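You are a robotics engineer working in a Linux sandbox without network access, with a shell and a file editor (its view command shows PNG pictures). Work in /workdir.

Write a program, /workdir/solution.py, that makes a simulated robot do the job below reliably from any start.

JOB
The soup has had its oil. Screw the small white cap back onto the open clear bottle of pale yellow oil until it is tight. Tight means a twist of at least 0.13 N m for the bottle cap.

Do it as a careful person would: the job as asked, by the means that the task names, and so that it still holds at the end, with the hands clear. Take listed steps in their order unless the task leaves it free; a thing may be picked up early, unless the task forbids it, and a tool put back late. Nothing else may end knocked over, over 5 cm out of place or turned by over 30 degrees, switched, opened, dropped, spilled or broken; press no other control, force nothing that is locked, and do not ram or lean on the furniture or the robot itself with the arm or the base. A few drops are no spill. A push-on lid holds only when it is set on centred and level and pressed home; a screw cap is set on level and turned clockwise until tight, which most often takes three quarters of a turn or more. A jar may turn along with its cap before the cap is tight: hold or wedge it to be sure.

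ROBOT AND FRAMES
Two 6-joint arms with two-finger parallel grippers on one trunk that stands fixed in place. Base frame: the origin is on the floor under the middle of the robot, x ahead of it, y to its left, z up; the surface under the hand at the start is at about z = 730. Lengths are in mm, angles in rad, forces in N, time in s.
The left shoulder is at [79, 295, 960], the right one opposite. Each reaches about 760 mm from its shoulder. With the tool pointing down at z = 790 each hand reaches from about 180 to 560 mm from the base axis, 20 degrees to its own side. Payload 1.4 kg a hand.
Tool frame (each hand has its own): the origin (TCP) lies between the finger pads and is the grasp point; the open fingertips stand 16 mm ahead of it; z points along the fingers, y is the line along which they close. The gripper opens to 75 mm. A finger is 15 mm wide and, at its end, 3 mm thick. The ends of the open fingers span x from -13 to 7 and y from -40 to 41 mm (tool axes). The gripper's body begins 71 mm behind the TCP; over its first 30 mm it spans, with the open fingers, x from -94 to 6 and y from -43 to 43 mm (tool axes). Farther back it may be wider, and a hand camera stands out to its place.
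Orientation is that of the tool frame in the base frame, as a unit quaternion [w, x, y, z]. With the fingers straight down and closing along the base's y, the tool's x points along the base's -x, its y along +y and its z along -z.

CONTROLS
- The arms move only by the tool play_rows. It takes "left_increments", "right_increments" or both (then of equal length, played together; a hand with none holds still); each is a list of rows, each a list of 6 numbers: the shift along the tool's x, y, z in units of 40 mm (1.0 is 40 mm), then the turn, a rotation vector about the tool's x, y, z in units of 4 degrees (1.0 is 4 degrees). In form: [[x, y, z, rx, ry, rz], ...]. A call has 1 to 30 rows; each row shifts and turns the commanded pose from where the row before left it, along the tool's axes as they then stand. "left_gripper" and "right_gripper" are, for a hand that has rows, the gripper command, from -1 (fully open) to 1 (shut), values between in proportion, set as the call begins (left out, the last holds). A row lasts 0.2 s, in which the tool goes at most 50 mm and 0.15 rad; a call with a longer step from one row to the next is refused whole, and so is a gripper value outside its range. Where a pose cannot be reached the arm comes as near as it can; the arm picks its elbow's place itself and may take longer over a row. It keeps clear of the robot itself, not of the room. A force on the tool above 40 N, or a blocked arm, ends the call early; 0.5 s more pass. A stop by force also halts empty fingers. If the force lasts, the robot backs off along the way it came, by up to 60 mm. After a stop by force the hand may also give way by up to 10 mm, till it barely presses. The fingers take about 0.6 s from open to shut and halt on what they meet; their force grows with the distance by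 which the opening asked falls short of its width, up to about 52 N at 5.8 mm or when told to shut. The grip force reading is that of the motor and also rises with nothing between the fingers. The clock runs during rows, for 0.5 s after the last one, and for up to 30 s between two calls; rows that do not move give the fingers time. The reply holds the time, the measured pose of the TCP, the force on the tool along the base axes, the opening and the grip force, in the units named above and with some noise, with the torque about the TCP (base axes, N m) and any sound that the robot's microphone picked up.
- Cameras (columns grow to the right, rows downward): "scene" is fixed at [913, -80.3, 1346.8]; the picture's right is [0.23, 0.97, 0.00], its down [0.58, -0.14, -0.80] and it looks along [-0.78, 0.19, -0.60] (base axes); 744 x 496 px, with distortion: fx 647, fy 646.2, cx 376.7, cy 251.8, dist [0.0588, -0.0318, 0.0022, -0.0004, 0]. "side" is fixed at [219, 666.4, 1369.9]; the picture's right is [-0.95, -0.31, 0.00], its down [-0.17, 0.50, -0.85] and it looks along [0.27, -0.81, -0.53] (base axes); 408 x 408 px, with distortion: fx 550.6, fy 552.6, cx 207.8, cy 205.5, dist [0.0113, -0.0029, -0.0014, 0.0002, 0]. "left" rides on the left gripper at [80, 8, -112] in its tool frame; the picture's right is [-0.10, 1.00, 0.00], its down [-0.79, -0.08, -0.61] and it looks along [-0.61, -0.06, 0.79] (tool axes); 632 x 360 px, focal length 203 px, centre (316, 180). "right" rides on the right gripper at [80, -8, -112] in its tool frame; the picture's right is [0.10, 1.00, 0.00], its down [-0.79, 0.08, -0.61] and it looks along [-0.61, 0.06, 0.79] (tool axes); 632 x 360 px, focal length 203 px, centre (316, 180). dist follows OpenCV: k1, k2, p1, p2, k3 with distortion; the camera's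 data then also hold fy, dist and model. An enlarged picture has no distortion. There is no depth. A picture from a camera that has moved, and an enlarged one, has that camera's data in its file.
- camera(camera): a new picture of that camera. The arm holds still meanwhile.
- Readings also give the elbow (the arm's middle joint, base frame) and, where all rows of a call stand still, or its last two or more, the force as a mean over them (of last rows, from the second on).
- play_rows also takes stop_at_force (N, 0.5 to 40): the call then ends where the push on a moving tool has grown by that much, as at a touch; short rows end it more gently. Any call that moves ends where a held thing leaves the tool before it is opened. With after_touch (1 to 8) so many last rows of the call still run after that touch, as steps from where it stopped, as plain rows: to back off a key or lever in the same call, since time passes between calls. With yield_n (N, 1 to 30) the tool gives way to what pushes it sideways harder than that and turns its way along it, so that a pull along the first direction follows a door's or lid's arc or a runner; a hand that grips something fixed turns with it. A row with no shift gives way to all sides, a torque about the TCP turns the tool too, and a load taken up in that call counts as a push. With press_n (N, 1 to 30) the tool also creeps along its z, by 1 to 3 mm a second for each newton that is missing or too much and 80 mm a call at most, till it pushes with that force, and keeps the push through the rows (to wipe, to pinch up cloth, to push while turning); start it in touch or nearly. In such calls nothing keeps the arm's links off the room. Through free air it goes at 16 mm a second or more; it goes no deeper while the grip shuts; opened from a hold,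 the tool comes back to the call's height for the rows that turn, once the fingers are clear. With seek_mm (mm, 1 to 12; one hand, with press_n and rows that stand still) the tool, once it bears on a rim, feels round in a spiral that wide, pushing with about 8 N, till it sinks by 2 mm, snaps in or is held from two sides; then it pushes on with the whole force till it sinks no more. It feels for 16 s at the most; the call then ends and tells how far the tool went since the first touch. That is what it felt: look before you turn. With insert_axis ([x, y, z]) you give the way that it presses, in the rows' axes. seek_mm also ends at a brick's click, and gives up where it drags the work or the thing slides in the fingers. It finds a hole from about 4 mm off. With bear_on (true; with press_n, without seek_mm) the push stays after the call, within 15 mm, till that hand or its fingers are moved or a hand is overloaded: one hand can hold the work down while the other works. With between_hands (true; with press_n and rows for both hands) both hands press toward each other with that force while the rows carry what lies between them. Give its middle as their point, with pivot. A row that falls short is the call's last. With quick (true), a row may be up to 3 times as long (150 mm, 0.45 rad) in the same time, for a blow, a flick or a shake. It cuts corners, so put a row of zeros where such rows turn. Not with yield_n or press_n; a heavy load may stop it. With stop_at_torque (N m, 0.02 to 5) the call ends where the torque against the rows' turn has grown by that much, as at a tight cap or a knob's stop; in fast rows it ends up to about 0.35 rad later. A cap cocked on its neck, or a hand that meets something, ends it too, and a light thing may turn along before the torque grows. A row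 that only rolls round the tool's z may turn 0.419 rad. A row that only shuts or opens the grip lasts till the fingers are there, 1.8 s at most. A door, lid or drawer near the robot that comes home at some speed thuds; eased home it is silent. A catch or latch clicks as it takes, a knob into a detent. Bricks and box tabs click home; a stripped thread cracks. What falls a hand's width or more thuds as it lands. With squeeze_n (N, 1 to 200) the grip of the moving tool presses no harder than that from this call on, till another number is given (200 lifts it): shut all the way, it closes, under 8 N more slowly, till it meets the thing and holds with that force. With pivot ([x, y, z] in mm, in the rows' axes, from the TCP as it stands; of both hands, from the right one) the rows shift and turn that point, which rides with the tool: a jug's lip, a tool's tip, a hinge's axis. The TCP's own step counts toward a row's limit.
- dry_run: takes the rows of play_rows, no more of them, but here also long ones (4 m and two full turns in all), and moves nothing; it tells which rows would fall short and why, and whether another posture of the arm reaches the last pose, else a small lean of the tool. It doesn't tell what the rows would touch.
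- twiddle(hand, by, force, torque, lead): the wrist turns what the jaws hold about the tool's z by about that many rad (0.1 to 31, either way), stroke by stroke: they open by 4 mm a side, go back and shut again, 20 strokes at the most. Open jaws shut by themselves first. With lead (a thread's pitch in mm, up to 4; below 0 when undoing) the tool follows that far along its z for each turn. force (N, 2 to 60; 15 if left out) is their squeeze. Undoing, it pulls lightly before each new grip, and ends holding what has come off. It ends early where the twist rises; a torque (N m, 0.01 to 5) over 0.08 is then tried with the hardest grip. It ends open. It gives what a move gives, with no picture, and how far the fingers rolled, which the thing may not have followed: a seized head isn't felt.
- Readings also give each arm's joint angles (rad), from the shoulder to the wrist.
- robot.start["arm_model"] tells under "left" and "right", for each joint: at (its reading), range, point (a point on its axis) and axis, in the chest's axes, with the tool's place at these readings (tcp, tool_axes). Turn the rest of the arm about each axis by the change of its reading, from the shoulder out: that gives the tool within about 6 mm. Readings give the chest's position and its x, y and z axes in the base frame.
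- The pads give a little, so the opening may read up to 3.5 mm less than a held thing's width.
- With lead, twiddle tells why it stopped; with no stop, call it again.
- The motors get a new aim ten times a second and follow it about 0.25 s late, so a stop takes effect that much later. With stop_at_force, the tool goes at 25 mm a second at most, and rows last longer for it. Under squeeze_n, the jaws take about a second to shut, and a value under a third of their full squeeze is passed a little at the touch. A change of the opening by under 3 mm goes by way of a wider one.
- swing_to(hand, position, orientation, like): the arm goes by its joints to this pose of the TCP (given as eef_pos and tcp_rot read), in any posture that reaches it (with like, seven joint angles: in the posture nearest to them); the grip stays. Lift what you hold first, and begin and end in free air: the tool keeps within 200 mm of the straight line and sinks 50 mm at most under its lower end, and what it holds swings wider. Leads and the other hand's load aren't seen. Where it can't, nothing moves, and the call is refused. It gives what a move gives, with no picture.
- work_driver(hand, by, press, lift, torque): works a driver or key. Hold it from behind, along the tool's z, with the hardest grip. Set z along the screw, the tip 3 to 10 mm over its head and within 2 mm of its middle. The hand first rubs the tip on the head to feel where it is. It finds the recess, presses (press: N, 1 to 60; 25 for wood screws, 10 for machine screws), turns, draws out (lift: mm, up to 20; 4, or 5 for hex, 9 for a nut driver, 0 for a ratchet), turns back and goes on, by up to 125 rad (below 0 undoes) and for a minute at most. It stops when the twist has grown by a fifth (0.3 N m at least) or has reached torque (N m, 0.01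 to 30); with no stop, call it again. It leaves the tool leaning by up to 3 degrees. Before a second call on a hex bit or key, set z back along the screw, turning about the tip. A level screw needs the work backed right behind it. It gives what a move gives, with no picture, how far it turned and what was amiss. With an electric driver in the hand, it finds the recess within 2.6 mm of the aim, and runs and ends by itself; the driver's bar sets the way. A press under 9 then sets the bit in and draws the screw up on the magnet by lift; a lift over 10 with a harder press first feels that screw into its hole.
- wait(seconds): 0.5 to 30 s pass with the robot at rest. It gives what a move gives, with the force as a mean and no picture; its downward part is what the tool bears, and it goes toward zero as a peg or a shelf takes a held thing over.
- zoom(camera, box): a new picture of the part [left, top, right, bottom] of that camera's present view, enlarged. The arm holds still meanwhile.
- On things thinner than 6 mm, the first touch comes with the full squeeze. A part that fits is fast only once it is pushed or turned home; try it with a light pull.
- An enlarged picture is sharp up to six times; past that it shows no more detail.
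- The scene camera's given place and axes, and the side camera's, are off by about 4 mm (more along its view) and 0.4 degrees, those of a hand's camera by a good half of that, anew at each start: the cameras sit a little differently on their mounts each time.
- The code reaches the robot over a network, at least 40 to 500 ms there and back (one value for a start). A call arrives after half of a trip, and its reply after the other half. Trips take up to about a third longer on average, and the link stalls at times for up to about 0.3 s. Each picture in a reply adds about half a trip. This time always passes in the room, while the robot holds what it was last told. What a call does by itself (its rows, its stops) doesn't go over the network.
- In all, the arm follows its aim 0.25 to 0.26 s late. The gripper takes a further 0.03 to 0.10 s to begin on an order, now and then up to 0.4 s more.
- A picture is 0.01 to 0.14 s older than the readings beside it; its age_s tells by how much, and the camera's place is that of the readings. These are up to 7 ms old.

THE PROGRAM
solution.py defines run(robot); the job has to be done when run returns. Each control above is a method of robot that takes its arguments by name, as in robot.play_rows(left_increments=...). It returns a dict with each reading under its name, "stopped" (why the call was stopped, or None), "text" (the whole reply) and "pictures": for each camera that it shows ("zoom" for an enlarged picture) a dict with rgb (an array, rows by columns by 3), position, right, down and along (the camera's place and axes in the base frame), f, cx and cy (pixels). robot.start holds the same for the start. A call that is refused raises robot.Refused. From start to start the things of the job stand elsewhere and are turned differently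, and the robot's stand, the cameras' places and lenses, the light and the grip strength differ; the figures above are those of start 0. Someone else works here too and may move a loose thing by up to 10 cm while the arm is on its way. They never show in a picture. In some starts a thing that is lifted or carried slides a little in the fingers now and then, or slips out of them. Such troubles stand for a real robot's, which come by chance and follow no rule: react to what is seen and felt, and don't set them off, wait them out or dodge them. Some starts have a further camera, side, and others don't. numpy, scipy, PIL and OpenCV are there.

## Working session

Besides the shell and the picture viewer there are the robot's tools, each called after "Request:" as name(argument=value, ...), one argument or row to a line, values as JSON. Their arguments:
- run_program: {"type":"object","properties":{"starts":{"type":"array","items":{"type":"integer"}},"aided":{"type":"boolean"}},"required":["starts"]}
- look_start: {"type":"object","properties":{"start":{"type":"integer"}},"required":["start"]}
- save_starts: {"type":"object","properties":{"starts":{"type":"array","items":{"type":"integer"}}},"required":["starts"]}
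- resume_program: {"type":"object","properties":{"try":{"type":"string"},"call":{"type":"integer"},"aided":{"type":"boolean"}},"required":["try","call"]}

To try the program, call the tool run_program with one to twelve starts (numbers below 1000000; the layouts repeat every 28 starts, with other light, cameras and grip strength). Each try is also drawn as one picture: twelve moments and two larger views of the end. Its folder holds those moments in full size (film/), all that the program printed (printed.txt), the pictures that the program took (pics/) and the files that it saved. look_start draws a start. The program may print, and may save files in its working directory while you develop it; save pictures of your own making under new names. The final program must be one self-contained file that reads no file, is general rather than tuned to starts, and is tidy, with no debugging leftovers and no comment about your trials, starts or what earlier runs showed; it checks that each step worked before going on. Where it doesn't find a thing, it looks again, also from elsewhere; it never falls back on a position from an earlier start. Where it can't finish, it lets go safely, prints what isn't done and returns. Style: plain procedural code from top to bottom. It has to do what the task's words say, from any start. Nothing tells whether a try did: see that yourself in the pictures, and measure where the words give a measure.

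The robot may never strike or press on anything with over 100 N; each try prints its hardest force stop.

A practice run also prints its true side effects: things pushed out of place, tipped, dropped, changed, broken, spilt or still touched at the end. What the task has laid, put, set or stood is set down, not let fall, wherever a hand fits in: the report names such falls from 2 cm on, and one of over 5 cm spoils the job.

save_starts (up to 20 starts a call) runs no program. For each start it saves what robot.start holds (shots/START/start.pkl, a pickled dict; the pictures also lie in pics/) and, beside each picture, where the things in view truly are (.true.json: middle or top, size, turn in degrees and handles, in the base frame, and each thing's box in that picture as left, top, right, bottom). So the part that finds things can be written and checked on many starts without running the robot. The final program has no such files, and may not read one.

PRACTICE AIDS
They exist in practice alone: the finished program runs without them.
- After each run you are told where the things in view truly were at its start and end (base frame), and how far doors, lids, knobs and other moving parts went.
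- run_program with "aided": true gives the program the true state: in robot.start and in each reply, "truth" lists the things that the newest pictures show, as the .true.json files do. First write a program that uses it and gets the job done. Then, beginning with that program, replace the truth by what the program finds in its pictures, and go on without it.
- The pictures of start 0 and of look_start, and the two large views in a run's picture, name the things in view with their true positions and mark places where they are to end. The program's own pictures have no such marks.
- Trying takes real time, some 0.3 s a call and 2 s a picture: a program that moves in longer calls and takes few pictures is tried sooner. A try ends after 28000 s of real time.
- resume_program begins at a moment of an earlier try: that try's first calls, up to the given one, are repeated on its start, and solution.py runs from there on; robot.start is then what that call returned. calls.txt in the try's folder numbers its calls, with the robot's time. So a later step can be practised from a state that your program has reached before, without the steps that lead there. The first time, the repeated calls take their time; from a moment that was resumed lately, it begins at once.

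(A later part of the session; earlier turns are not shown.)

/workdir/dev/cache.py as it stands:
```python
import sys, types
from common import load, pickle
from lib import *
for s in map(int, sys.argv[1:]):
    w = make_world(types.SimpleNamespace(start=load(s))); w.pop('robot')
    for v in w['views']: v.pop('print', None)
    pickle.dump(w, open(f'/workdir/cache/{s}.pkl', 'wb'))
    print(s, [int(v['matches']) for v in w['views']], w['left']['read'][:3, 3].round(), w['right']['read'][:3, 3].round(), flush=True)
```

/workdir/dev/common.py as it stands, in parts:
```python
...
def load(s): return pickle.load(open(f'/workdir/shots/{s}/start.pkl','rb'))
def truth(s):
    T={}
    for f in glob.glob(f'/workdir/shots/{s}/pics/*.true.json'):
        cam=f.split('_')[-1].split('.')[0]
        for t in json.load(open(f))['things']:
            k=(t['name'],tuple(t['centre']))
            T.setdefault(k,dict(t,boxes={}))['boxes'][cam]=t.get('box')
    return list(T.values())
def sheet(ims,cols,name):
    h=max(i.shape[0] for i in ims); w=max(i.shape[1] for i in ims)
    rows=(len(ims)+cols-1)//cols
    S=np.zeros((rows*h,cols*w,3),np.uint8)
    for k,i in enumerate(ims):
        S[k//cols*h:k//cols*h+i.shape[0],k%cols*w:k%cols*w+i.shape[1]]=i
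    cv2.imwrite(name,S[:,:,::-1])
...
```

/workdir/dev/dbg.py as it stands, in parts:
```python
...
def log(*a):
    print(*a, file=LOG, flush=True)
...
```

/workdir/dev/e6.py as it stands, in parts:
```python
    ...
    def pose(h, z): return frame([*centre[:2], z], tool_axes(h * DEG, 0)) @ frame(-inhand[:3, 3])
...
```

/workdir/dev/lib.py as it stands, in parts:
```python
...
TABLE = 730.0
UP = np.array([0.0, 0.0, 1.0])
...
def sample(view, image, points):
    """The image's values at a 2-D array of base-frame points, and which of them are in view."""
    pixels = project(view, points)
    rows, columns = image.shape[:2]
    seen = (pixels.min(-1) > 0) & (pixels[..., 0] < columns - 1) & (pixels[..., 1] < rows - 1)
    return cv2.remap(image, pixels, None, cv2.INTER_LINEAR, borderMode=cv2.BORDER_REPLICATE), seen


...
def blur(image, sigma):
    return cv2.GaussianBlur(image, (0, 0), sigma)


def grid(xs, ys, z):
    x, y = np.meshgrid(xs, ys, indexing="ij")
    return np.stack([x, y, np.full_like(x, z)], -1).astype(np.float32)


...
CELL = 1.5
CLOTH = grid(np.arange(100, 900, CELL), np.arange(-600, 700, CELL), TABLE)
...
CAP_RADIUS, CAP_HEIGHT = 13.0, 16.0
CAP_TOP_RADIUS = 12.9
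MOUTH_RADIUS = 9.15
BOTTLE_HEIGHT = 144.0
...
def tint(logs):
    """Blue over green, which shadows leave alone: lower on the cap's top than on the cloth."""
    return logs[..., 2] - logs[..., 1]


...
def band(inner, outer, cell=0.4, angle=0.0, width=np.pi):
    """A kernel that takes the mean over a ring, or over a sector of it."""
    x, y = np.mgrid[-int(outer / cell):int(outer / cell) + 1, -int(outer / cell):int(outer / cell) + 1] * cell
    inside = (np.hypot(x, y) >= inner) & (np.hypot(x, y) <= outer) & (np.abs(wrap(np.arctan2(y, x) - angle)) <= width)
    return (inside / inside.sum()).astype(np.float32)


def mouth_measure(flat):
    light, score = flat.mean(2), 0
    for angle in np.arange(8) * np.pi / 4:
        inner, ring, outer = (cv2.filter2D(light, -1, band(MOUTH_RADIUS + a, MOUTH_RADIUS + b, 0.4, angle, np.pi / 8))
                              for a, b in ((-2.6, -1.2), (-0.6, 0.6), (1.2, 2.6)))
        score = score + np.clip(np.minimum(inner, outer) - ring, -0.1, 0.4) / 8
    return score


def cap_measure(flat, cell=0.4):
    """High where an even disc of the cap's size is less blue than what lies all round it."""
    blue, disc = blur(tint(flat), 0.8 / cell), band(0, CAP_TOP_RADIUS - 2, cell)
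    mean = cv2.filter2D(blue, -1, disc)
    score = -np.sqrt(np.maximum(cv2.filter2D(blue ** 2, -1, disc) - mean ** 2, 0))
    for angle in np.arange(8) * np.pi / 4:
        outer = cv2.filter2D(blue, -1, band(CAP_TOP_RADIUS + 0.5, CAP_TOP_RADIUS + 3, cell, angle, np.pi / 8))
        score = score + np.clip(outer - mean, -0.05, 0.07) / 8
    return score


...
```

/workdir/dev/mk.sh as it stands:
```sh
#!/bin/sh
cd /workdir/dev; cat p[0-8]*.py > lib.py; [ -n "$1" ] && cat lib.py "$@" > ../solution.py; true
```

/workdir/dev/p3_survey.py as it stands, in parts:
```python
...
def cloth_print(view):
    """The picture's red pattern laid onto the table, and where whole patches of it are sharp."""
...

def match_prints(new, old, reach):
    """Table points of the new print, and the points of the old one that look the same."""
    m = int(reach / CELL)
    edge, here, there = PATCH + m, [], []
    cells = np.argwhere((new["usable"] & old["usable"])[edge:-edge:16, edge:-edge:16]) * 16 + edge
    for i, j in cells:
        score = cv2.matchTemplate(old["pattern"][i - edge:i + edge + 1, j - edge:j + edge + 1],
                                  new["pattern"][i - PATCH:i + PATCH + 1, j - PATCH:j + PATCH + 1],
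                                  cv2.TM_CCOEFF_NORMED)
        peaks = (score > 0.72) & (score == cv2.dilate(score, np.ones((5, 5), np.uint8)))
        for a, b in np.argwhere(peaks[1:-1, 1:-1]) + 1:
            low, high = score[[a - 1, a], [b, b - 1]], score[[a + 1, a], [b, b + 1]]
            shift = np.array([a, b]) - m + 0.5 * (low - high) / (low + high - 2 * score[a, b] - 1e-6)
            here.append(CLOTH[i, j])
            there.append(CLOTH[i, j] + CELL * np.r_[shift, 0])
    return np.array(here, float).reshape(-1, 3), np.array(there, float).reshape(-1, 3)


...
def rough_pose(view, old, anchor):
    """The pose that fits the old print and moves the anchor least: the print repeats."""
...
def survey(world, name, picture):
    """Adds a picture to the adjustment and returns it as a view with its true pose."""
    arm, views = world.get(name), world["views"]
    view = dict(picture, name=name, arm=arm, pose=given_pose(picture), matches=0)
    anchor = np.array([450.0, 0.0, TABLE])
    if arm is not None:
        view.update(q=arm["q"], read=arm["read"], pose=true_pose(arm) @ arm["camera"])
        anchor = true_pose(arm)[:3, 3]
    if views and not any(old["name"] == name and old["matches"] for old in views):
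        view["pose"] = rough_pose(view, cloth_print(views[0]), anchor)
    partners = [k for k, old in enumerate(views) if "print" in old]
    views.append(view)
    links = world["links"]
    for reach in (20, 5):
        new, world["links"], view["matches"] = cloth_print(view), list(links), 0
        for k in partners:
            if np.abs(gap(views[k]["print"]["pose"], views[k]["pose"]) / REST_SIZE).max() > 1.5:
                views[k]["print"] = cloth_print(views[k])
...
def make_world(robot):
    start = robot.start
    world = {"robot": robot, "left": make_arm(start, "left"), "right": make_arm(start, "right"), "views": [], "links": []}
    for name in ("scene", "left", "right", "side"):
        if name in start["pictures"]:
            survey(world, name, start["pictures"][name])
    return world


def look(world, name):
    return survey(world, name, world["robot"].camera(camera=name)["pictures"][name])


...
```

View /workdir/v/a.png

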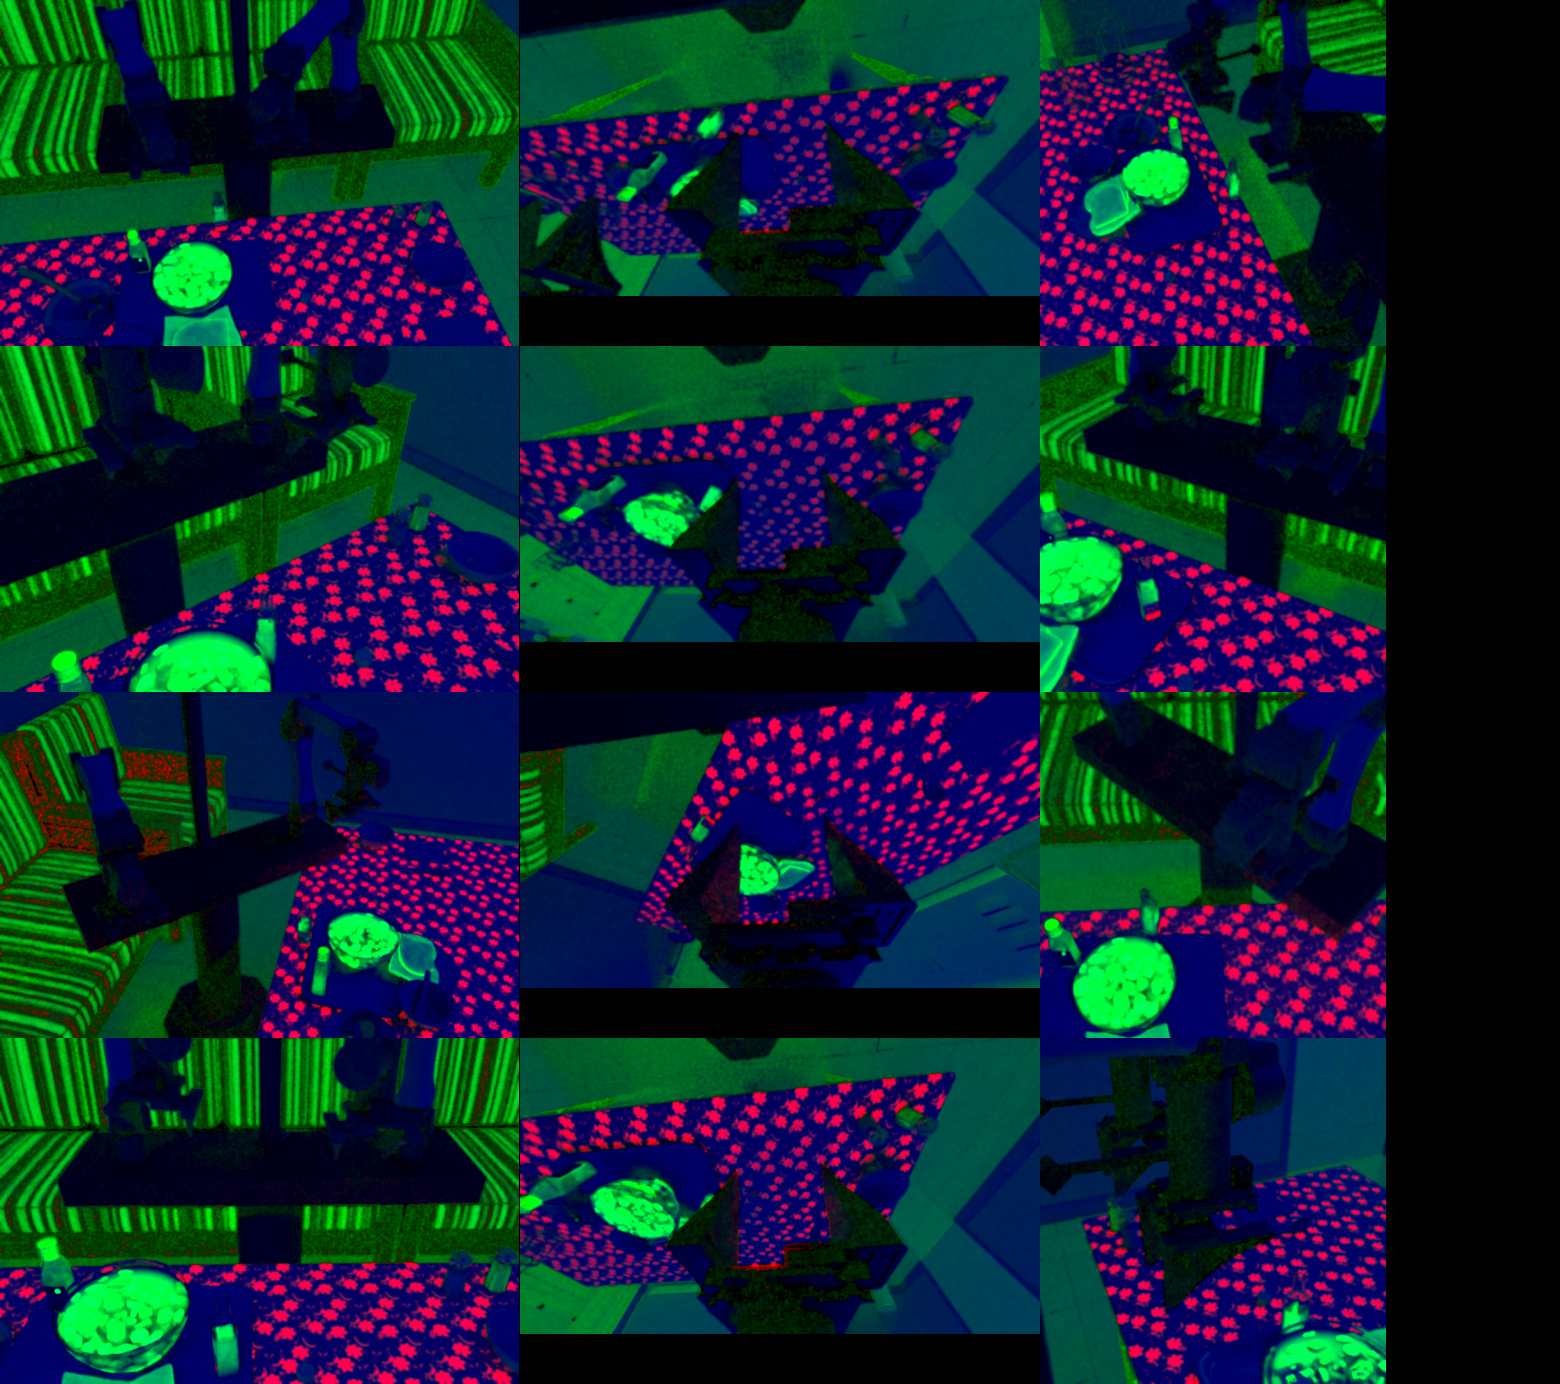

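```bash
cd /workdir/dev; cat > p6_find.py <<'E'
# ---------------------------------------------------------------- the table and what stands on it

MAP_CELL = 5.0
MAP = grid(np.arange(100, 800, MAP_CELL), np.arange(-400, 650, MAP_CELL), TABLE)
TALLEST = 160


def balanced(view):
    """The picture's log colours, zero at the white of the cloth."""
    logs = np.log(blur(view["rgb"].astype(np.float32), 0.7) + 15)
    table, seen = sample(view, logs, MAP[40:110, 30:140])
    table = table[seen] if seen.any() else logs.reshape(-1, 3)
    return logs - np.median(table[table[:, 1] >= np.percentile(table[:, 1], 70)], axis=0)


def disc(radius):
    return cv2.getStructuringElement(cv2.MORPH_ELLIPSE, (2 * int(radius) + 1,) * 2)


def bare_cloth(view):
    """Where, on the CLOTH grid, the picture shows nothing but the flowered cloth."""
    logs, seen = sample(view, balanced(view), CLOTH)
    red, green, blue = logs.transpose(2, 0, 1)
    likely = seen & (green > -1.25) & (green - blue < 0.12)
    flowers = (likely & (np.minimum(red - green, 2 * (blue - green)) > 0.1)).astype(np.uint8)
    flowers = cv2.morphologyEx(flowers, cv2.MORPH_OPEN, disc(1))
    return cv2.morphologyEx(flowers, cv2.MORPH_CLOSE, disc(21 / CELL), borderValue=0) & likely


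def map_table(views):
    """For each cell of MAP the greatest height a thing there could have, and whether it is on the table.

    Space is empty along every line of sight that ends on bare cloth, and beside the table."""
    heights = np.arange(0, TALLEST, 5.0)
    empty = np.zeros((len(heights), *MAP.shape[:2]), bool)
    for view in views:
        cloth, eye = bare_cloth(view), view["pose"][:3, 3]
        for k, height in enumerate(heights[heights < eye[2] - TABLE - 20]):
            ends = eye + (MAP + height * UP - eye) * (eye[2] - TABLE) / (eye[2] - TABLE - height)
            cells = ((ends - CLOTH[0, 0]) / CELL).astype(np.float32)
            empty[k] |= cv2.remap(cloth, cells[..., 1], cells[..., 0], cv2.INTER_NEAREST) > 0
    wide = cv2.morphologyEx(empty[0].astype(np.uint8), cv2.MORPH_OPEN, disc(2))
    table = cv2.fillConvexPoly(np.zeros_like(wide), cv2.convexHull(cv2.findNonZero(wide)), 1) > 0
    tops = (~empty * (heights[:, None, None] + 5)).max(0) * table
    return tops.astype(np.float32), table


def best_places(score, places, count, apart):
    found = []
    for _ in range(count):
        best = np.unravel_index(score.argmax(), score.shape)
        found.append(places[best].astype(float))
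        score = np.where(np.linalg.norm(places - places[best], axis=2) < apart, -np.inf, score)
    return found


def likely_mouths(views):
    """Places of the mouth, best first: over a narrow yellow column with little yellow round it."""
    total, shown = 0, 0
    for view in views:
        logs = balanced(view)
        yellow = np.clip((logs[..., :2].min(2) - logs[..., 2] - 0.12) / 0.2, 0, 1) \
            * np.clip((logs[..., 1] + 1.3) / 0.4, 0, 1) * (np.abs(logs[..., 0] - logs[..., 1]) < 0.3)
        across = np.cross(MAP - view["pose"][:3, 3], UP)
        across /= np.linalg.norm(across, axis=2, keepdims=True) + 1e-6

        def mean(sides, heights):
            return np.mean([sample(view, yellow.astype(np.float32), MAP + side * across + height * UP)[0]
                            for side in sides for height in heights], axis=0)

        oil = mean((-9, 0, 9), (10, 25, 40, 55, 65, 75))
        beside = np.array([mean((side, 1.2 * side), (20, 45, 70)) for side in (-29, 29)])
        beyond = mean((-5, 5), (-35, -25, 125, 135))
        seen = sample(view, yellow.astype(np.float32), MAP + 50 * UP)[1]
        total = total + seen * np.clip(np.minimum(oil, 0.6) - 0.5 * beside.min(0) - 0.2 * beside.max(0) - 0.4 * beyond, 0, 1) ** 0.5
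    return best_places(total, MAP + BOTTLE_HEIGHT * UP, 5, 35)


def likely_caps(views):
    """Places of the cap's rim, best first."""
    places, total = grid(np.arange(150, 800, 1.0), np.arange(-300, 600, 1.0), TABLE + RIM_HEIGHT), 0
    for view in views:
        logs, seen = sample(view, balanced(view), places)
        middle = blur(logs, 4)
        white = (middle[..., 1] > -0.7) & (tint(middle) > -0.25)
        total = total + np.clip(cap_measure(logs, 1.0), 0, 1) * seen * white
    return best_places(cv2.dilate(total, disc(1)), places, 5, 25)
E
sed -i 's/^CAP_TOP_RADIUS = 12.9/CAP_TOP_RADIUS = 12.9\nRIM_HEIGHT = 14.8/' p5_see.py; ./mk.sh
cat > t7.py <<'E'
import sys, time
from common import pickle, sheet, truth
from lib import *
np.set_printoptions(precision=0,suppress=True)
for s in range(int(sys.argv[1]),40,2):
    w=pickle.load(open(f'/workdir/cache/{s}.pkl','rb')); t=time.time()
    B=[np.array(x['centre']) for x in truth(s) if x['name'].startswith('almond')][0]
    out=[]
    for V in (w['views'],[v for v in w['views'] if v['name']!='side']):
        m=likely_mouths(V); d=[np.linalg.norm((p-B)[:2]) for p in m]; c=likely_caps(V)
        out.append(f'bottle rank {np.argmin(d)} {min(d):.0f}mm cap {c[0][:2]}')
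    print(s,*out,round(time.time()-t,1),flush=True)
E
(OMP_NUM_THREADS=1 python3 t7.py 0 > /tmp/c0 &  OMP_NUM_THREADS=1 python3 t7.py 1 > /tmp/c1; wait); sort -n /tmp/c0 /tmp/c1
```

```text
0 bottle rank 0 3mm cap [538.  90.] bottle rank 0 3mm cap [538.  90.] 6.8
1 bottle rank 0 1mm cap [589.  91.] bottle rank 0 1mm cap [589.  91.] 6.6
2 bottle rank 0 4mm cap [589. 143.] bottle rank 0 14mm cap [588. 143.] 6.6
3 bottle rank 0 2mm cap [591.  91.] bottle rank 0 2mm cap [590.  91.] 6.6
4 bottle rank 0 3mm cap [591.  92.] bottle rank 0 3mm cap [590.  92.] 6.7
5 bottle rank 0 10mm cap [ 366. -112.] bottle rank 1 10mm cap [ 366. -112.] 7.1
6 bottle rank 0 4mm cap [590.  92.] bottle rank 4 252mm cap [590.  92.] 7.1
7 bottle rank 1 15mm cap [538.  37.] bottle rank 0 11mm cap [537.  38.] 6.9
8 bottle rank 1 6mm cap [538.  37.] bottle rank 0 6mm cap [538.  37.] 7.0
9 bottle rank 0 8mm cap [588.  87.] bottle rank 0 8mm cap [587.  88.] 7.1
10 bottle rank 0 6mm cap [589.  88.] bottle rank 0 6mm cap [589.  88.] 6.9
11 bottle rank 0 4mm cap [537.  88.] bottle rank 0 9mm cap [537.  88.] 6.4
12 bottle rank 0 7mm cap [587. 138.] bottle rank 0 12mm cap [588. 139.] 6.4
13 bottle rank 0 3mm cap [590.  87.] bottle rank 0 3mm cap [590.  87.] 6.6
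14 bottle rank 0 4mm cap [588. 138.] bottle rank 0 4mm cap [588. 139.] 6.6
15 bottle rank 3 12mm cap [639. 139.] bottle rank 2 191mm cap [641. 138.] 6.5
16 bottle rank 0 2mm cap [589. 140.] bottle rank 0 2mm cap [590. 140.] 7.5
17 bottle rank 4 6mm cap [544. 142.] bottle rank 2 202mm cap [543. 141.] 7.4
18 bottle rank 0 6mm cap [589. 138.] bottle rank 0 6mm cap [590. 139.] 7.0
19 bottle rank 0 2mm cap [538. 141.] bottle rank 0 5mm cap [538. 141.] 7.3
20 bottle rank 0 1mm cap [353. 411.] bottle rank 0 1mm cap [352. 410.] 6.7
21 bottle rank 0 2mm cap [537.  42.] bottle rank 2 16mm cap [537.  43.] 7.2
22 bottle rank 0 8mm cap [538.  90.] bottle rank 0 4mm cap [538.  89.] 6.9
23 bottle rank 0 8mm cap [540.  91.] bottle rank 0 9mm cap [540.  91.] 7.0
24 bottle rank 0 1mm cap [587. 142.] bottle rank 0 1mm cap [587. 142.] 6.8
25 bottle rank 0 4mm cap [589.  85.] bottle rank 0 6mm cap [589.  85.] 6.8
26 bottle rank 1 9mm cap [589.  93.] bottle rank 4 8mm cap [590.  93.] 6.6
27 bottle rank 0 1mm cap [589.  89.] bottle rank 0 1mm cap [588.  89.] 7.1
28 bottle rank 0 3mm cap [537.  90.] bottle rank 1 3mm cap [538.  91.] 6.7
29 bottle rank 0 11mm cap [592.  90.] bottle rank 0 6mm cap [591.  91.] 6.8
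30 bottle rank 0 9mm cap [588. 144.] bottle rank 1 9mm cap [588. 144.] 7.3
31 bottle rank 0 5mm cap [588.  94.] bottle rank 0 5mm cap [596.  89.] 7.5
32 bottle rank 0 2mm cap [590.  89.] bottle rank 4 2mm cap [589.  90.] 7.1
33 bottle rank 0 6mm cap [540.  90.] bottle rank 0 10mm cap [540.  90.] 6.7
34 bottle rank 0 4mm cap [589.  91.] bottle rank 2 4mm cap [589.  92.] 7.2
35 bottle rank 2 9mm cap [538.  42.] bottle rank 4 11mm cap [538.  42.] 7.4
36 bottle rank 0 9mm cap [538.  39.] bottle rank 1 4mm cap [538.  39.] 6.7
37 bottle rank 0 9mm cap [588.  91.] bottle rank 0 9mm cap [587.  91.] 6.7
38 bottle rank 0 2mm cap [589.  90.] bottle rank 0 2mm cap [589.  91.] 6.6
39 bottle rank 0 4mm cap [538.  89.] bottle rank 0 4mm cap [539.  89.] 6.8
```

```bash
cd /workdir/dev; cat > t8.py <<'E'
import sys, time
from common import pickle, sheet, truth
from lib import *
np.set_printoptions(precision=0,suppress=True)
def ring_map(view):
    places = grid(np.arange(250, 700, 1.0), np.arange(-250, 350, 1.0), 875)
    logs, seen = sample(view, np.log(view['rgb'].astype(np.float32)+15), places)
    light, score = logs.mean(2), 0
    for angle in np.arange(8) * np.pi / 4:
        inner, ring, outer = (cv2.filter2D(light, -1, band(MOUTH_RADIUS + a, MOUTH_RADIUS + b, 1.0, angle, np.pi / 8))
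                              for a, b in ((-4, -2), (-0.7, 0.7), (2, 4)))
        score = score + np.clip(np.minimum(inner, outer) - ring, -0.1, 0.15) / 8
    return places, score*seen
for s in range(int(sys.argv[1]),28,2):
    w=pickle.load(open(f'/workdir/cache/{s}.pkl','rb')); t=time.time()
    B=[np.array(x['centre']) for x in truth(s) if x['name'].startswith('almond')][0]
    out=[]
    for v in w['views']:
        P,S=ring_map(v); near=np.linalg.norm(P[...,:2]-B[:2],axis=2)<12
        out.append(f"{v['name'][:2]} {S[near].max()*1000:4.0f}/{S[~near].max()*1000:3.0f}")
    m=likely_mouths(w['views'])
    print(s,*out,[tuple(p[:2].astype(int).tolist()) for p in m if np.linalg.norm((p-B)[:2])>20][:2],flush=True)
E
(OMP_NUM_THREADS=1 python3 t8.py 0 > /tmp/c0 &  OMP_NUM_THREADS=1 python3 t8.py 1 > /tmp/c1; wait); sort -n /tmp/c0 /tmp/c1
```

```text
0 sc   -4/103 le  150/ 87 ri  150/ 76 si  119/ 64 [(400, -305), (420, -335)]
1 sc   15/ 93 le  118/ 61 ri   80/ 89 si  116/ 54 [(450, -300), (525, -245)]
2 sc  140/ 70 le    8/ 56 ri  140/ 67 si  150/ 71 [(515, -95), (455, -250)]
3 sc   55/ 67 le  133/ 66 ri   65/ 71 si   79/108 [(460, -300), (510, -155)]
4 sc   19/ 88 le   90/ 87 ri  150/ 79 si   92/ 55 [(450, -300), (525, -140)]
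5 sc   28/ 94 le  126/ 73 ri  150/112 si   42/ 49 [(575, -105), (480, -170)]
6 sc  119/ 70 le   -1/103 ri    3/ 66 si  150/ 86 [(660, -230), (455, -300)]
7 sc  150/ 63 le    6/121 ri   52/113 si  150/ 93 [(515, -90), (490, -295)]
8 sc  101/ 89 le  150/ 99 ri  150/107 si   -7/ 57 [(405, -350), (470, -295)]
9 sc  101/ 75 le  128/ 62 ri   14/ 64 si  150/ 69 [(450, -310), (515, -150)]
10 sc   84/ 61 le  112/ 64 ri  150/ 96 si   52/ 79 [(455, -300), (635, -100)]
11 sc   99/ 74 le  150/ 99 ri  150/110 si   16/ 60 [(400, -300), (415, -335)]
12 sc   17/ 79 le  150/108 ri  134/ 99 si   53/ 63 [(540, -110), (440, -245)]
13 sc  150/ 71 le  150/ 77 ri   25/ 94 si   51/ 70 [(455, -300), (535, -170)]
14 sc  109/ 82 le  150/133 ri    1/ 78 si  150/ 64 [(555, -95), (480, -75)]
15 sc  150/ 68 le    1/120 ri   43/100 si   89/ 51 [(590, -95), (615, -170)]
16 sc  137/ 72 le  133/ 72 ri  150/115 si   71/ 83 [(455, -260), (570, -195)]
17 sc  150/ 81 le   -4/ 66 ri    0/ 83 si  117/ 63 [(405, -250), (615, -40)]
18 sc    2/ 79 le  125/ 84 ri   76/ 69 si   66/ 76 [(565, -190), (535, -120)]
19 sc  145/ 63 le    5/ 72 ri  108/111 si    4/ 52 [(395, -255), (460, -105)]
20 sc  147/ 76 le   42/ 80 ri   -0/ 66 si   57/ 91 [(565, 175), (525, 295)]
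21 sc  150/ 71 le    1/ 74 ri  124/ 76 si  119/ 85 [(555, -220), (470, -205)]
22 sc  105/ 84 le  150/ 98 ri  150/ 91 si    7/ 73 [(400, -305), (565, -240)]
23 sc  150/ 68 le   56/ 90 ri  150/ 70 si  150/ 85 [(595, -95), (550, -110)]
24 sc  128/ 77 le   81/ 87 ri   10/ 95 si   42/ 91 [(555, -120), (450, -240)]
25 sc  150/105 le   22/ 68 ri  150/ 86 si  150/ 77 [(445, -305), (515, -160)]
26 sc  150/ 82 le   13/ 72 ri   36/ 59 si   88/ 83 [(570, -240), (630, -235)]
27 sc   45/ 85 le   -1/ 61 ri   14/ 60 si  150/ 64 [(455, -300), (530, -175)]
```

```bash
cd /workdir/dev; python3 - <<'E'
s=open('p6_find.py').read()
a=s.index('def likely_mouths'); 
s=s[:a]+'''def likely_mouths(views):
    """Places of the mouth, best first: a dark ring at the bottle's height, with yellow oil under it."""
    places, total = PLACES + (BOTTLE_HEIGHT + 1) * UP, 0
    for view in views:
        logs = balanced(view)
        yellow = np.clip((logs[..., :2].min(2) - logs[..., 2] - 0.1) / 0.2, 0, 1) * (logs[..., 1] > -1.3)
        oil = np.mean([sample(view, yellow.astype(np.float32), PLACES + height * UP)[0] for height in (25, 50, 70)], 0)
        flat, seen = sample(view, np.log(view["rgb"].astype(np.float32) + 15), places)
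        ring = cv2.dilate(mouth_measure(flat, 1.0), disc(4))
        total = total + seen * (np.clip(ring - 0.03, 0, 1) + 0.04 * np.minimum(blur(oil, 4), 0.5))
    return best_places(blur(total, 2), places, 4, 30)


def likely_caps(views):
    """Places of the cap's rim, best first."""
    places, total = PLACES + RIM_HEIGHT * UP, 0
    for view in views:
        flat, seen = sample(view, balanced(view), places)
        middle = blur(flat, 4)
        white = seen & (middle[..., 1] > -0.7) & (tint(middle) > -0.25)
        total = total + cv2.dilate(np.clip(cap_measure(flat, 1.0), 0, 1) * white, disc(3))
    return best_places(blur(total, 2), places, 4, 30)
'''
s=s.replace("TALLEST = 160\n","PLACES = grid(np.arange(200, 780, 1.0), np.arange(-300, 560, 1.0), TABLE)\nTALLEST = 160\n")
open('p6_find.py','w').write(s)
s=open('p5_see.py').read()
a=s.index('def mouth_measure'); b=s.index('def cap_measure')
s=s[:a]+'''def mouth_measure(flat, cell=0.4):
    """High where a ring of the mouth's size is darker than both its sides, all round."""
    light, score = flat.mean(2), 0
    for angle in np.arange(8) * np.pi / 4:
        inner, ring, outer = (cv2.filter2D(light, -1, band(MOUTH_RADIUS + a, MOUTH_RADIUS + b, cell, angle, np.pi / 8))
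                              for a, b in ((-3.6, -1.7), (-0.7, 0.7), (1.7, 3.6)))
        score = score + np.clip(np.minimum(inner, outer) - ring, -0.1, 0.2) / 8
    return score


'''+s[b:]
open('p5_see.py','w').write(s)
E
./mk.sh; (OMP_NUM_THREADS=1 python3 t7.py 0 > /tmp/c0 &  OMP_NUM_THREADS=1 python3 t7.py 1 > /tmp/c1; wait); sort -n /tmp/c0 /tmp/c1 | grep -v "rank 0 [0-9]mm.*rank 0 [0-9]mm"; head -2 /tmp/c0
cat > t9.py <<'E'
import sys, time
from common import pickle, sheet, truth
from lib import *
ims=[]
for s in map(int,sys.argv[1:]):
    w=pickle.load(open(f'/workdir/cache/{s}.pkl','rb')); t=time.time()
    H,T=map_table(w['views']); 
    im=cv2.applyColorMap(np.clip(H*2,0,255).astype(np.uint8),cv2.COLORMAP_TURBO)[...,::-1].copy(); im[~T]=60
    im=cv2.resize(im,None,fx=2.4,fy=2.4,interpolation=cv2.INTER_NEAREST); cv2.putText(im,str(s),(4,20),0,.7,(255,255,0),2); ims.append(im)
print(time.time()-t); sheet(ims,3,'/workdir/v/a.png')
E
python3 t9.py 0 5 10 17 19 20 22 26 27
```

```text
27 bottle rank 0 3mm cap [589.  89.] bottle rank 2 2mm cap [589.  89.] 14.5
0 bottle rank 0 1mm cap [539.  90.] bottle rank 0 1mm cap [539.  91.] 14.9
2 bottle rank 0 4mm cap [590. 143.] bottle rank 0 4mm cap [589. 143.] 15.1
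0.6958320140838623
```

View /workdir/v/a.png

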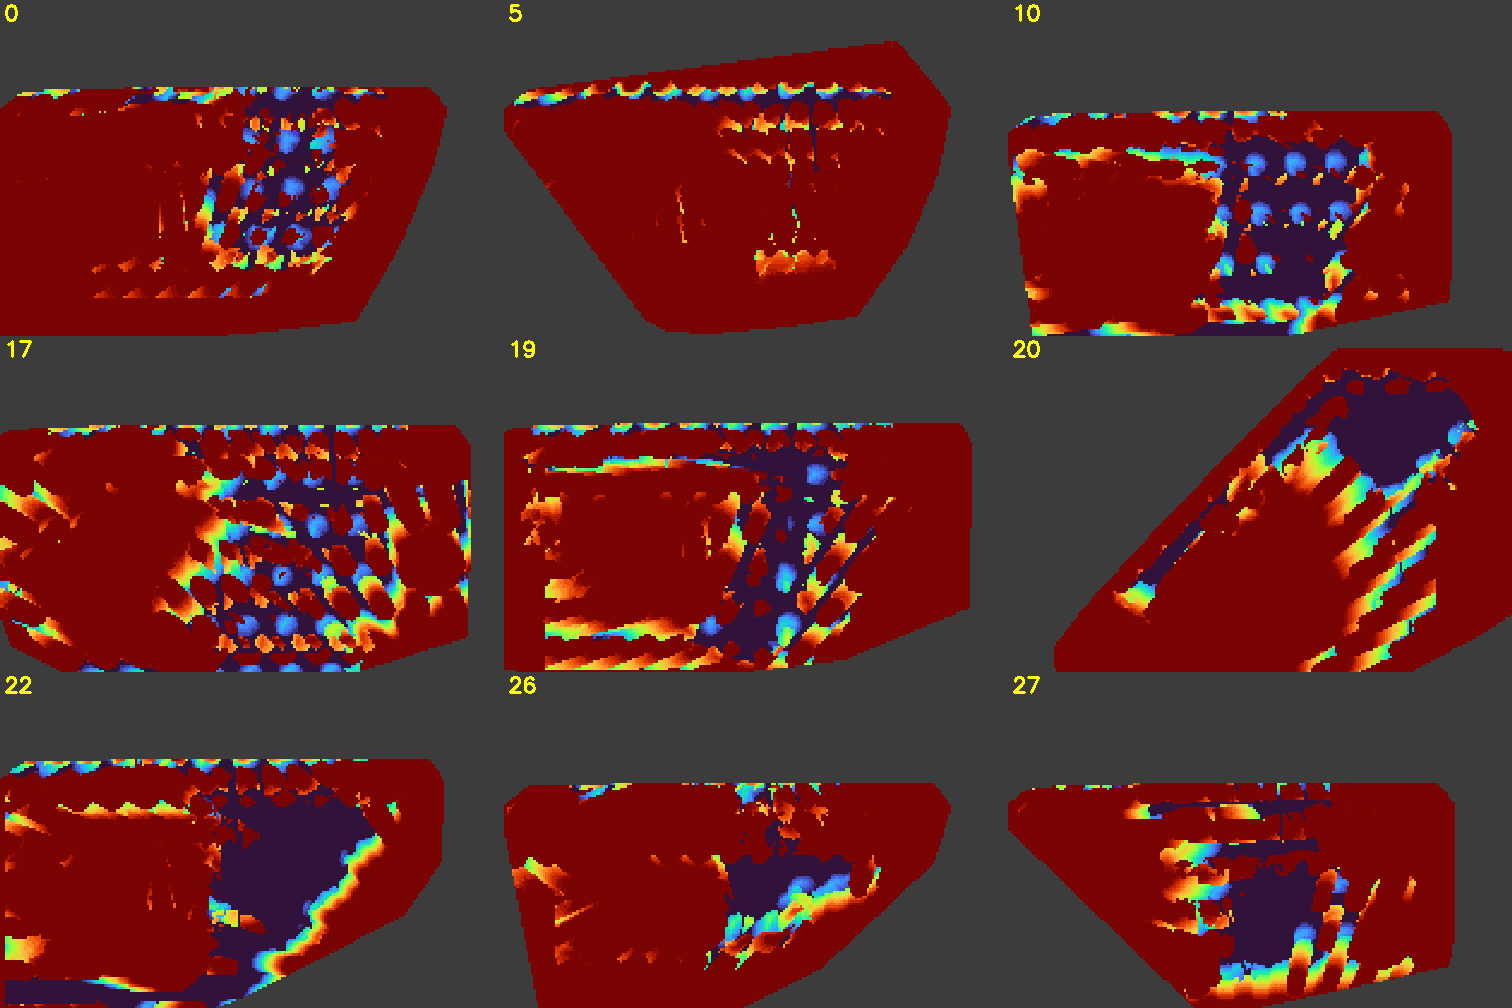

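```bash
cd /workdir/dev; python3 - <<'E'
s=open('p6_find.py').read()
a=s.index('def bare_cloth'); b=s.index('def best_places')
s=s[:a]+'''def pale(logs):
    return (logs[..., 1] > -0.9) & (logs[..., 1] - logs[..., 2] < 0.1)


def bare_cloth(view):
    """Where, on the CLOTH grid, the picture shows nothing but the flowered cloth."""
    logs, seen = sample(view, balanced(view), CLOTH)
    red, green, blue = logs.transpose(2, 0, 1)
    likely = seen & (green > -1.25) & (green - blue < 0.12)
    flowers = (likely & (np.minimum(red - green, 2 * (blue - green)) > 0.08)).astype(np.uint8)
    flowers = cv2.morphologyEx(flowers, cv2.MORPH_OPEN, disc(1))
    return cv2.morphologyEx(flowers, cv2.MORPH_CLOSE, disc(24 / CELL), borderValue=0) & likely


def largest(mask):
    labels = cv2.connectedComponents(mask.astype(np.uint8))[1]
    return mask & (labels == np.bincount(labels[mask], minlength=1).argmax())


def map_table(views):
    """How high the things on each cell of MAP may be, and which cells belong to the table.

    Nothing reaches above a line of sight that ends on bare cloth.  The largest covered area is
    the tray, on which only what is coloured in every picture stands tall."""
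    heights = np.arange(0, TALLEST, 5.0)[:, None, None]
    voxels = (MAP + heights[..., None] * UP).reshape(-1, MAP.shape[1], 3)
    shape, over_cloth, over_pale, coloured = (len(heights), *MAP.shape[:2]), False, False, 0
    for view in views:
        eye, logs = view["pose"][:3, 3], balanced(view)
        ends = eye + (voxels - eye) * (eye[2] - TABLE) / np.maximum(eye[2] - voxels[..., 2:], 1)
        cells = ((ends - CLOTH[0, 0]) / CELL).astype(np.float32)
        over_cloth |= cv2.remap(bare_cloth(view), cells[..., 1], cells[..., 0], cv2.INTER_NEAREST) > 0
        white, seen = sample(view, cv2.erode(pale(logs).astype(np.float32), disc(1)), voxels)
        over_pale |= seen & (white > 0.5)
        coloured += seen & (sample(view, logs[..., 0], voxels)[0] > -1.2)
    over_cloth = over_cloth.reshape(shape)
    cloth = cv2.morphologyEx(over_cloth[0].astype(np.uint8), cv2.MORPH_OPEN, disc(2))
    cloth &= largest(cv2.dilate(cloth, disc(5)) > 0)
    table = cv2.fillConvexPoly(np.zeros_like(cloth), cv2.convexHull(cv2.findNonZero(cloth)), 1) > 0
    tops = np.where(over_cloth, heights, TALLEST).min(0) * (cv2.erode(table.astype(np.uint8), disc(3)) > 0)
    covered = cv2.morphologyEx((tops > 0).astype(np.uint8), cv2.MORPH_OPEN, disc(3)) > 0
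    tops = np.where(cv2.dilate(largest(covered).astype(np.uint8), disc(2)) > 0, TRAY_HEIGHT * (tops > 0), tops) * covered
    solid = ((coloured >= 3) & ~over_pale).reshape(shape) & ~over_cloth
    tall = cv2.morphologyEx((solid * (heights + 15)).max(0) * table, cv2.MORPH_OPEN, disc(1))
    return np.maximum(tops, tall).astype(np.float32), table


'''+s[b:]
s=s.replace("TALLEST = 160\n","TALLEST = 160\nTRAY_HEIGHT = 20\n")
open('p6_find.py','w').write(s)

s=open('p3_survey.py').read()
s=s.replace('''        view["pose"] = rough_pose(view, cloth_print(views[0]), anchor)''','''        view["pose"] = rough_pose(view, mosaic(views), anchor)''')
s=s.replace('''def match_prints''','''def mosaic(views):
    """One print made of those of all pictures whose pose is known."""
    prints = [cloth_print(view) for view in views if view["arm"] is None or view["matches"]][:4]
    weights = [blur(one["usable"].astype(np.float32), 10) + 1e-4 for one in prints]
    return {"pattern": sum(one["pattern"] * weight for one, weight in zip(prints, weights)) / sum(weights),
            "usable": np.any([one["usable"] for one in prints], axis=0)}


def match_prints''')
s=s.replace('''for name in ("scene", "left", "right", "side"):
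        if name in start["pictures"]:
            survey(world, name, start["pictures"][name])''','''world["cameras"] = [name for name in ("scene", "side", "right", "left") if name in start["pictures"]]
    for name in world["cameras"]:
        survey(world, name, start["pictures"][name])''')
s=s.replace('''    return survey(world, name, world["robot"].camera(camera=name)["pictures"][name])''','''    """A new picture with its true pose."""
    picture = world["robot"].camera(camera=name)["pictures"][name]
    if name in ("left", "right"):
        return survey(world, name, picture)
    return dict(next(view for view in world["views"] if view["name"] == name), rgb=picture["rgb"])''')
open('p3_survey.py','w').write(s)
E
./mk.sh; (OMP_NUM_THREADS=1 python3 cache.py $(seq 0 2 39) > /tmp/c0 &  OMP_NUM_THREADS=1 python3 cache.py $(seq 1 2 39) > /tmp/c1; wait); sort -n /tmp/c0 /tmp/c1 | cut -d']' -f1 | tr '\n' ';'; python3 t9.py 0 5 10 17 19 20 22 26 27
```

```text
0 [0, 85, 332, 620;1 [0, 100, 297, 614;2 [0, 123, 295, 660;3 [0, 142, 341, 708;4 [0, 126, 386, 706;5 [0, 39, 150, 434;6 [0, 227, 453, 737;7 [0, 0, 156, 409;8 [0, 164, 455, 720;9 [0, 239, 434, 802;10 [0, 245, 543, 771;11 [0, 0, 325, 731;12 [0, 270, 452, 818;13 [0, 113, 373, 733;14 [0, 229, 423, 792;15 [0, 238, 313, 733;16 [0, 191, 501, 782;17 [0, 240, 511, 837;18 [0, 159, 408, 725;19 [0, 125, 445, 810;20 [0, 141, 54, 430;21 [0, 96, 359, 758;22 [0, 127, 434, 773;23 [0, 78, 324, 716;24 [0, 148, 265, 622;25 [0, 269, 493, 847;26 [0, 59, 211, 579;27 [0, 0, 400, 726;28 [0, 0, 453, 746;29 [0, 235, 414, 828;30 [0, 69, 120, 565;31 [0, 59, 304, 687;32 [0, 107, 300, 576;33 [0, 114, 424, 717;34 [0, 128, 295, 603;35 [0, 148, 405, 824;36 [0, 178, 354, 668;37 [0, 82, 279, 422;38 [0, 118, 324, 600;39 [0, 262, 525, 882;2.00277042388916
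```

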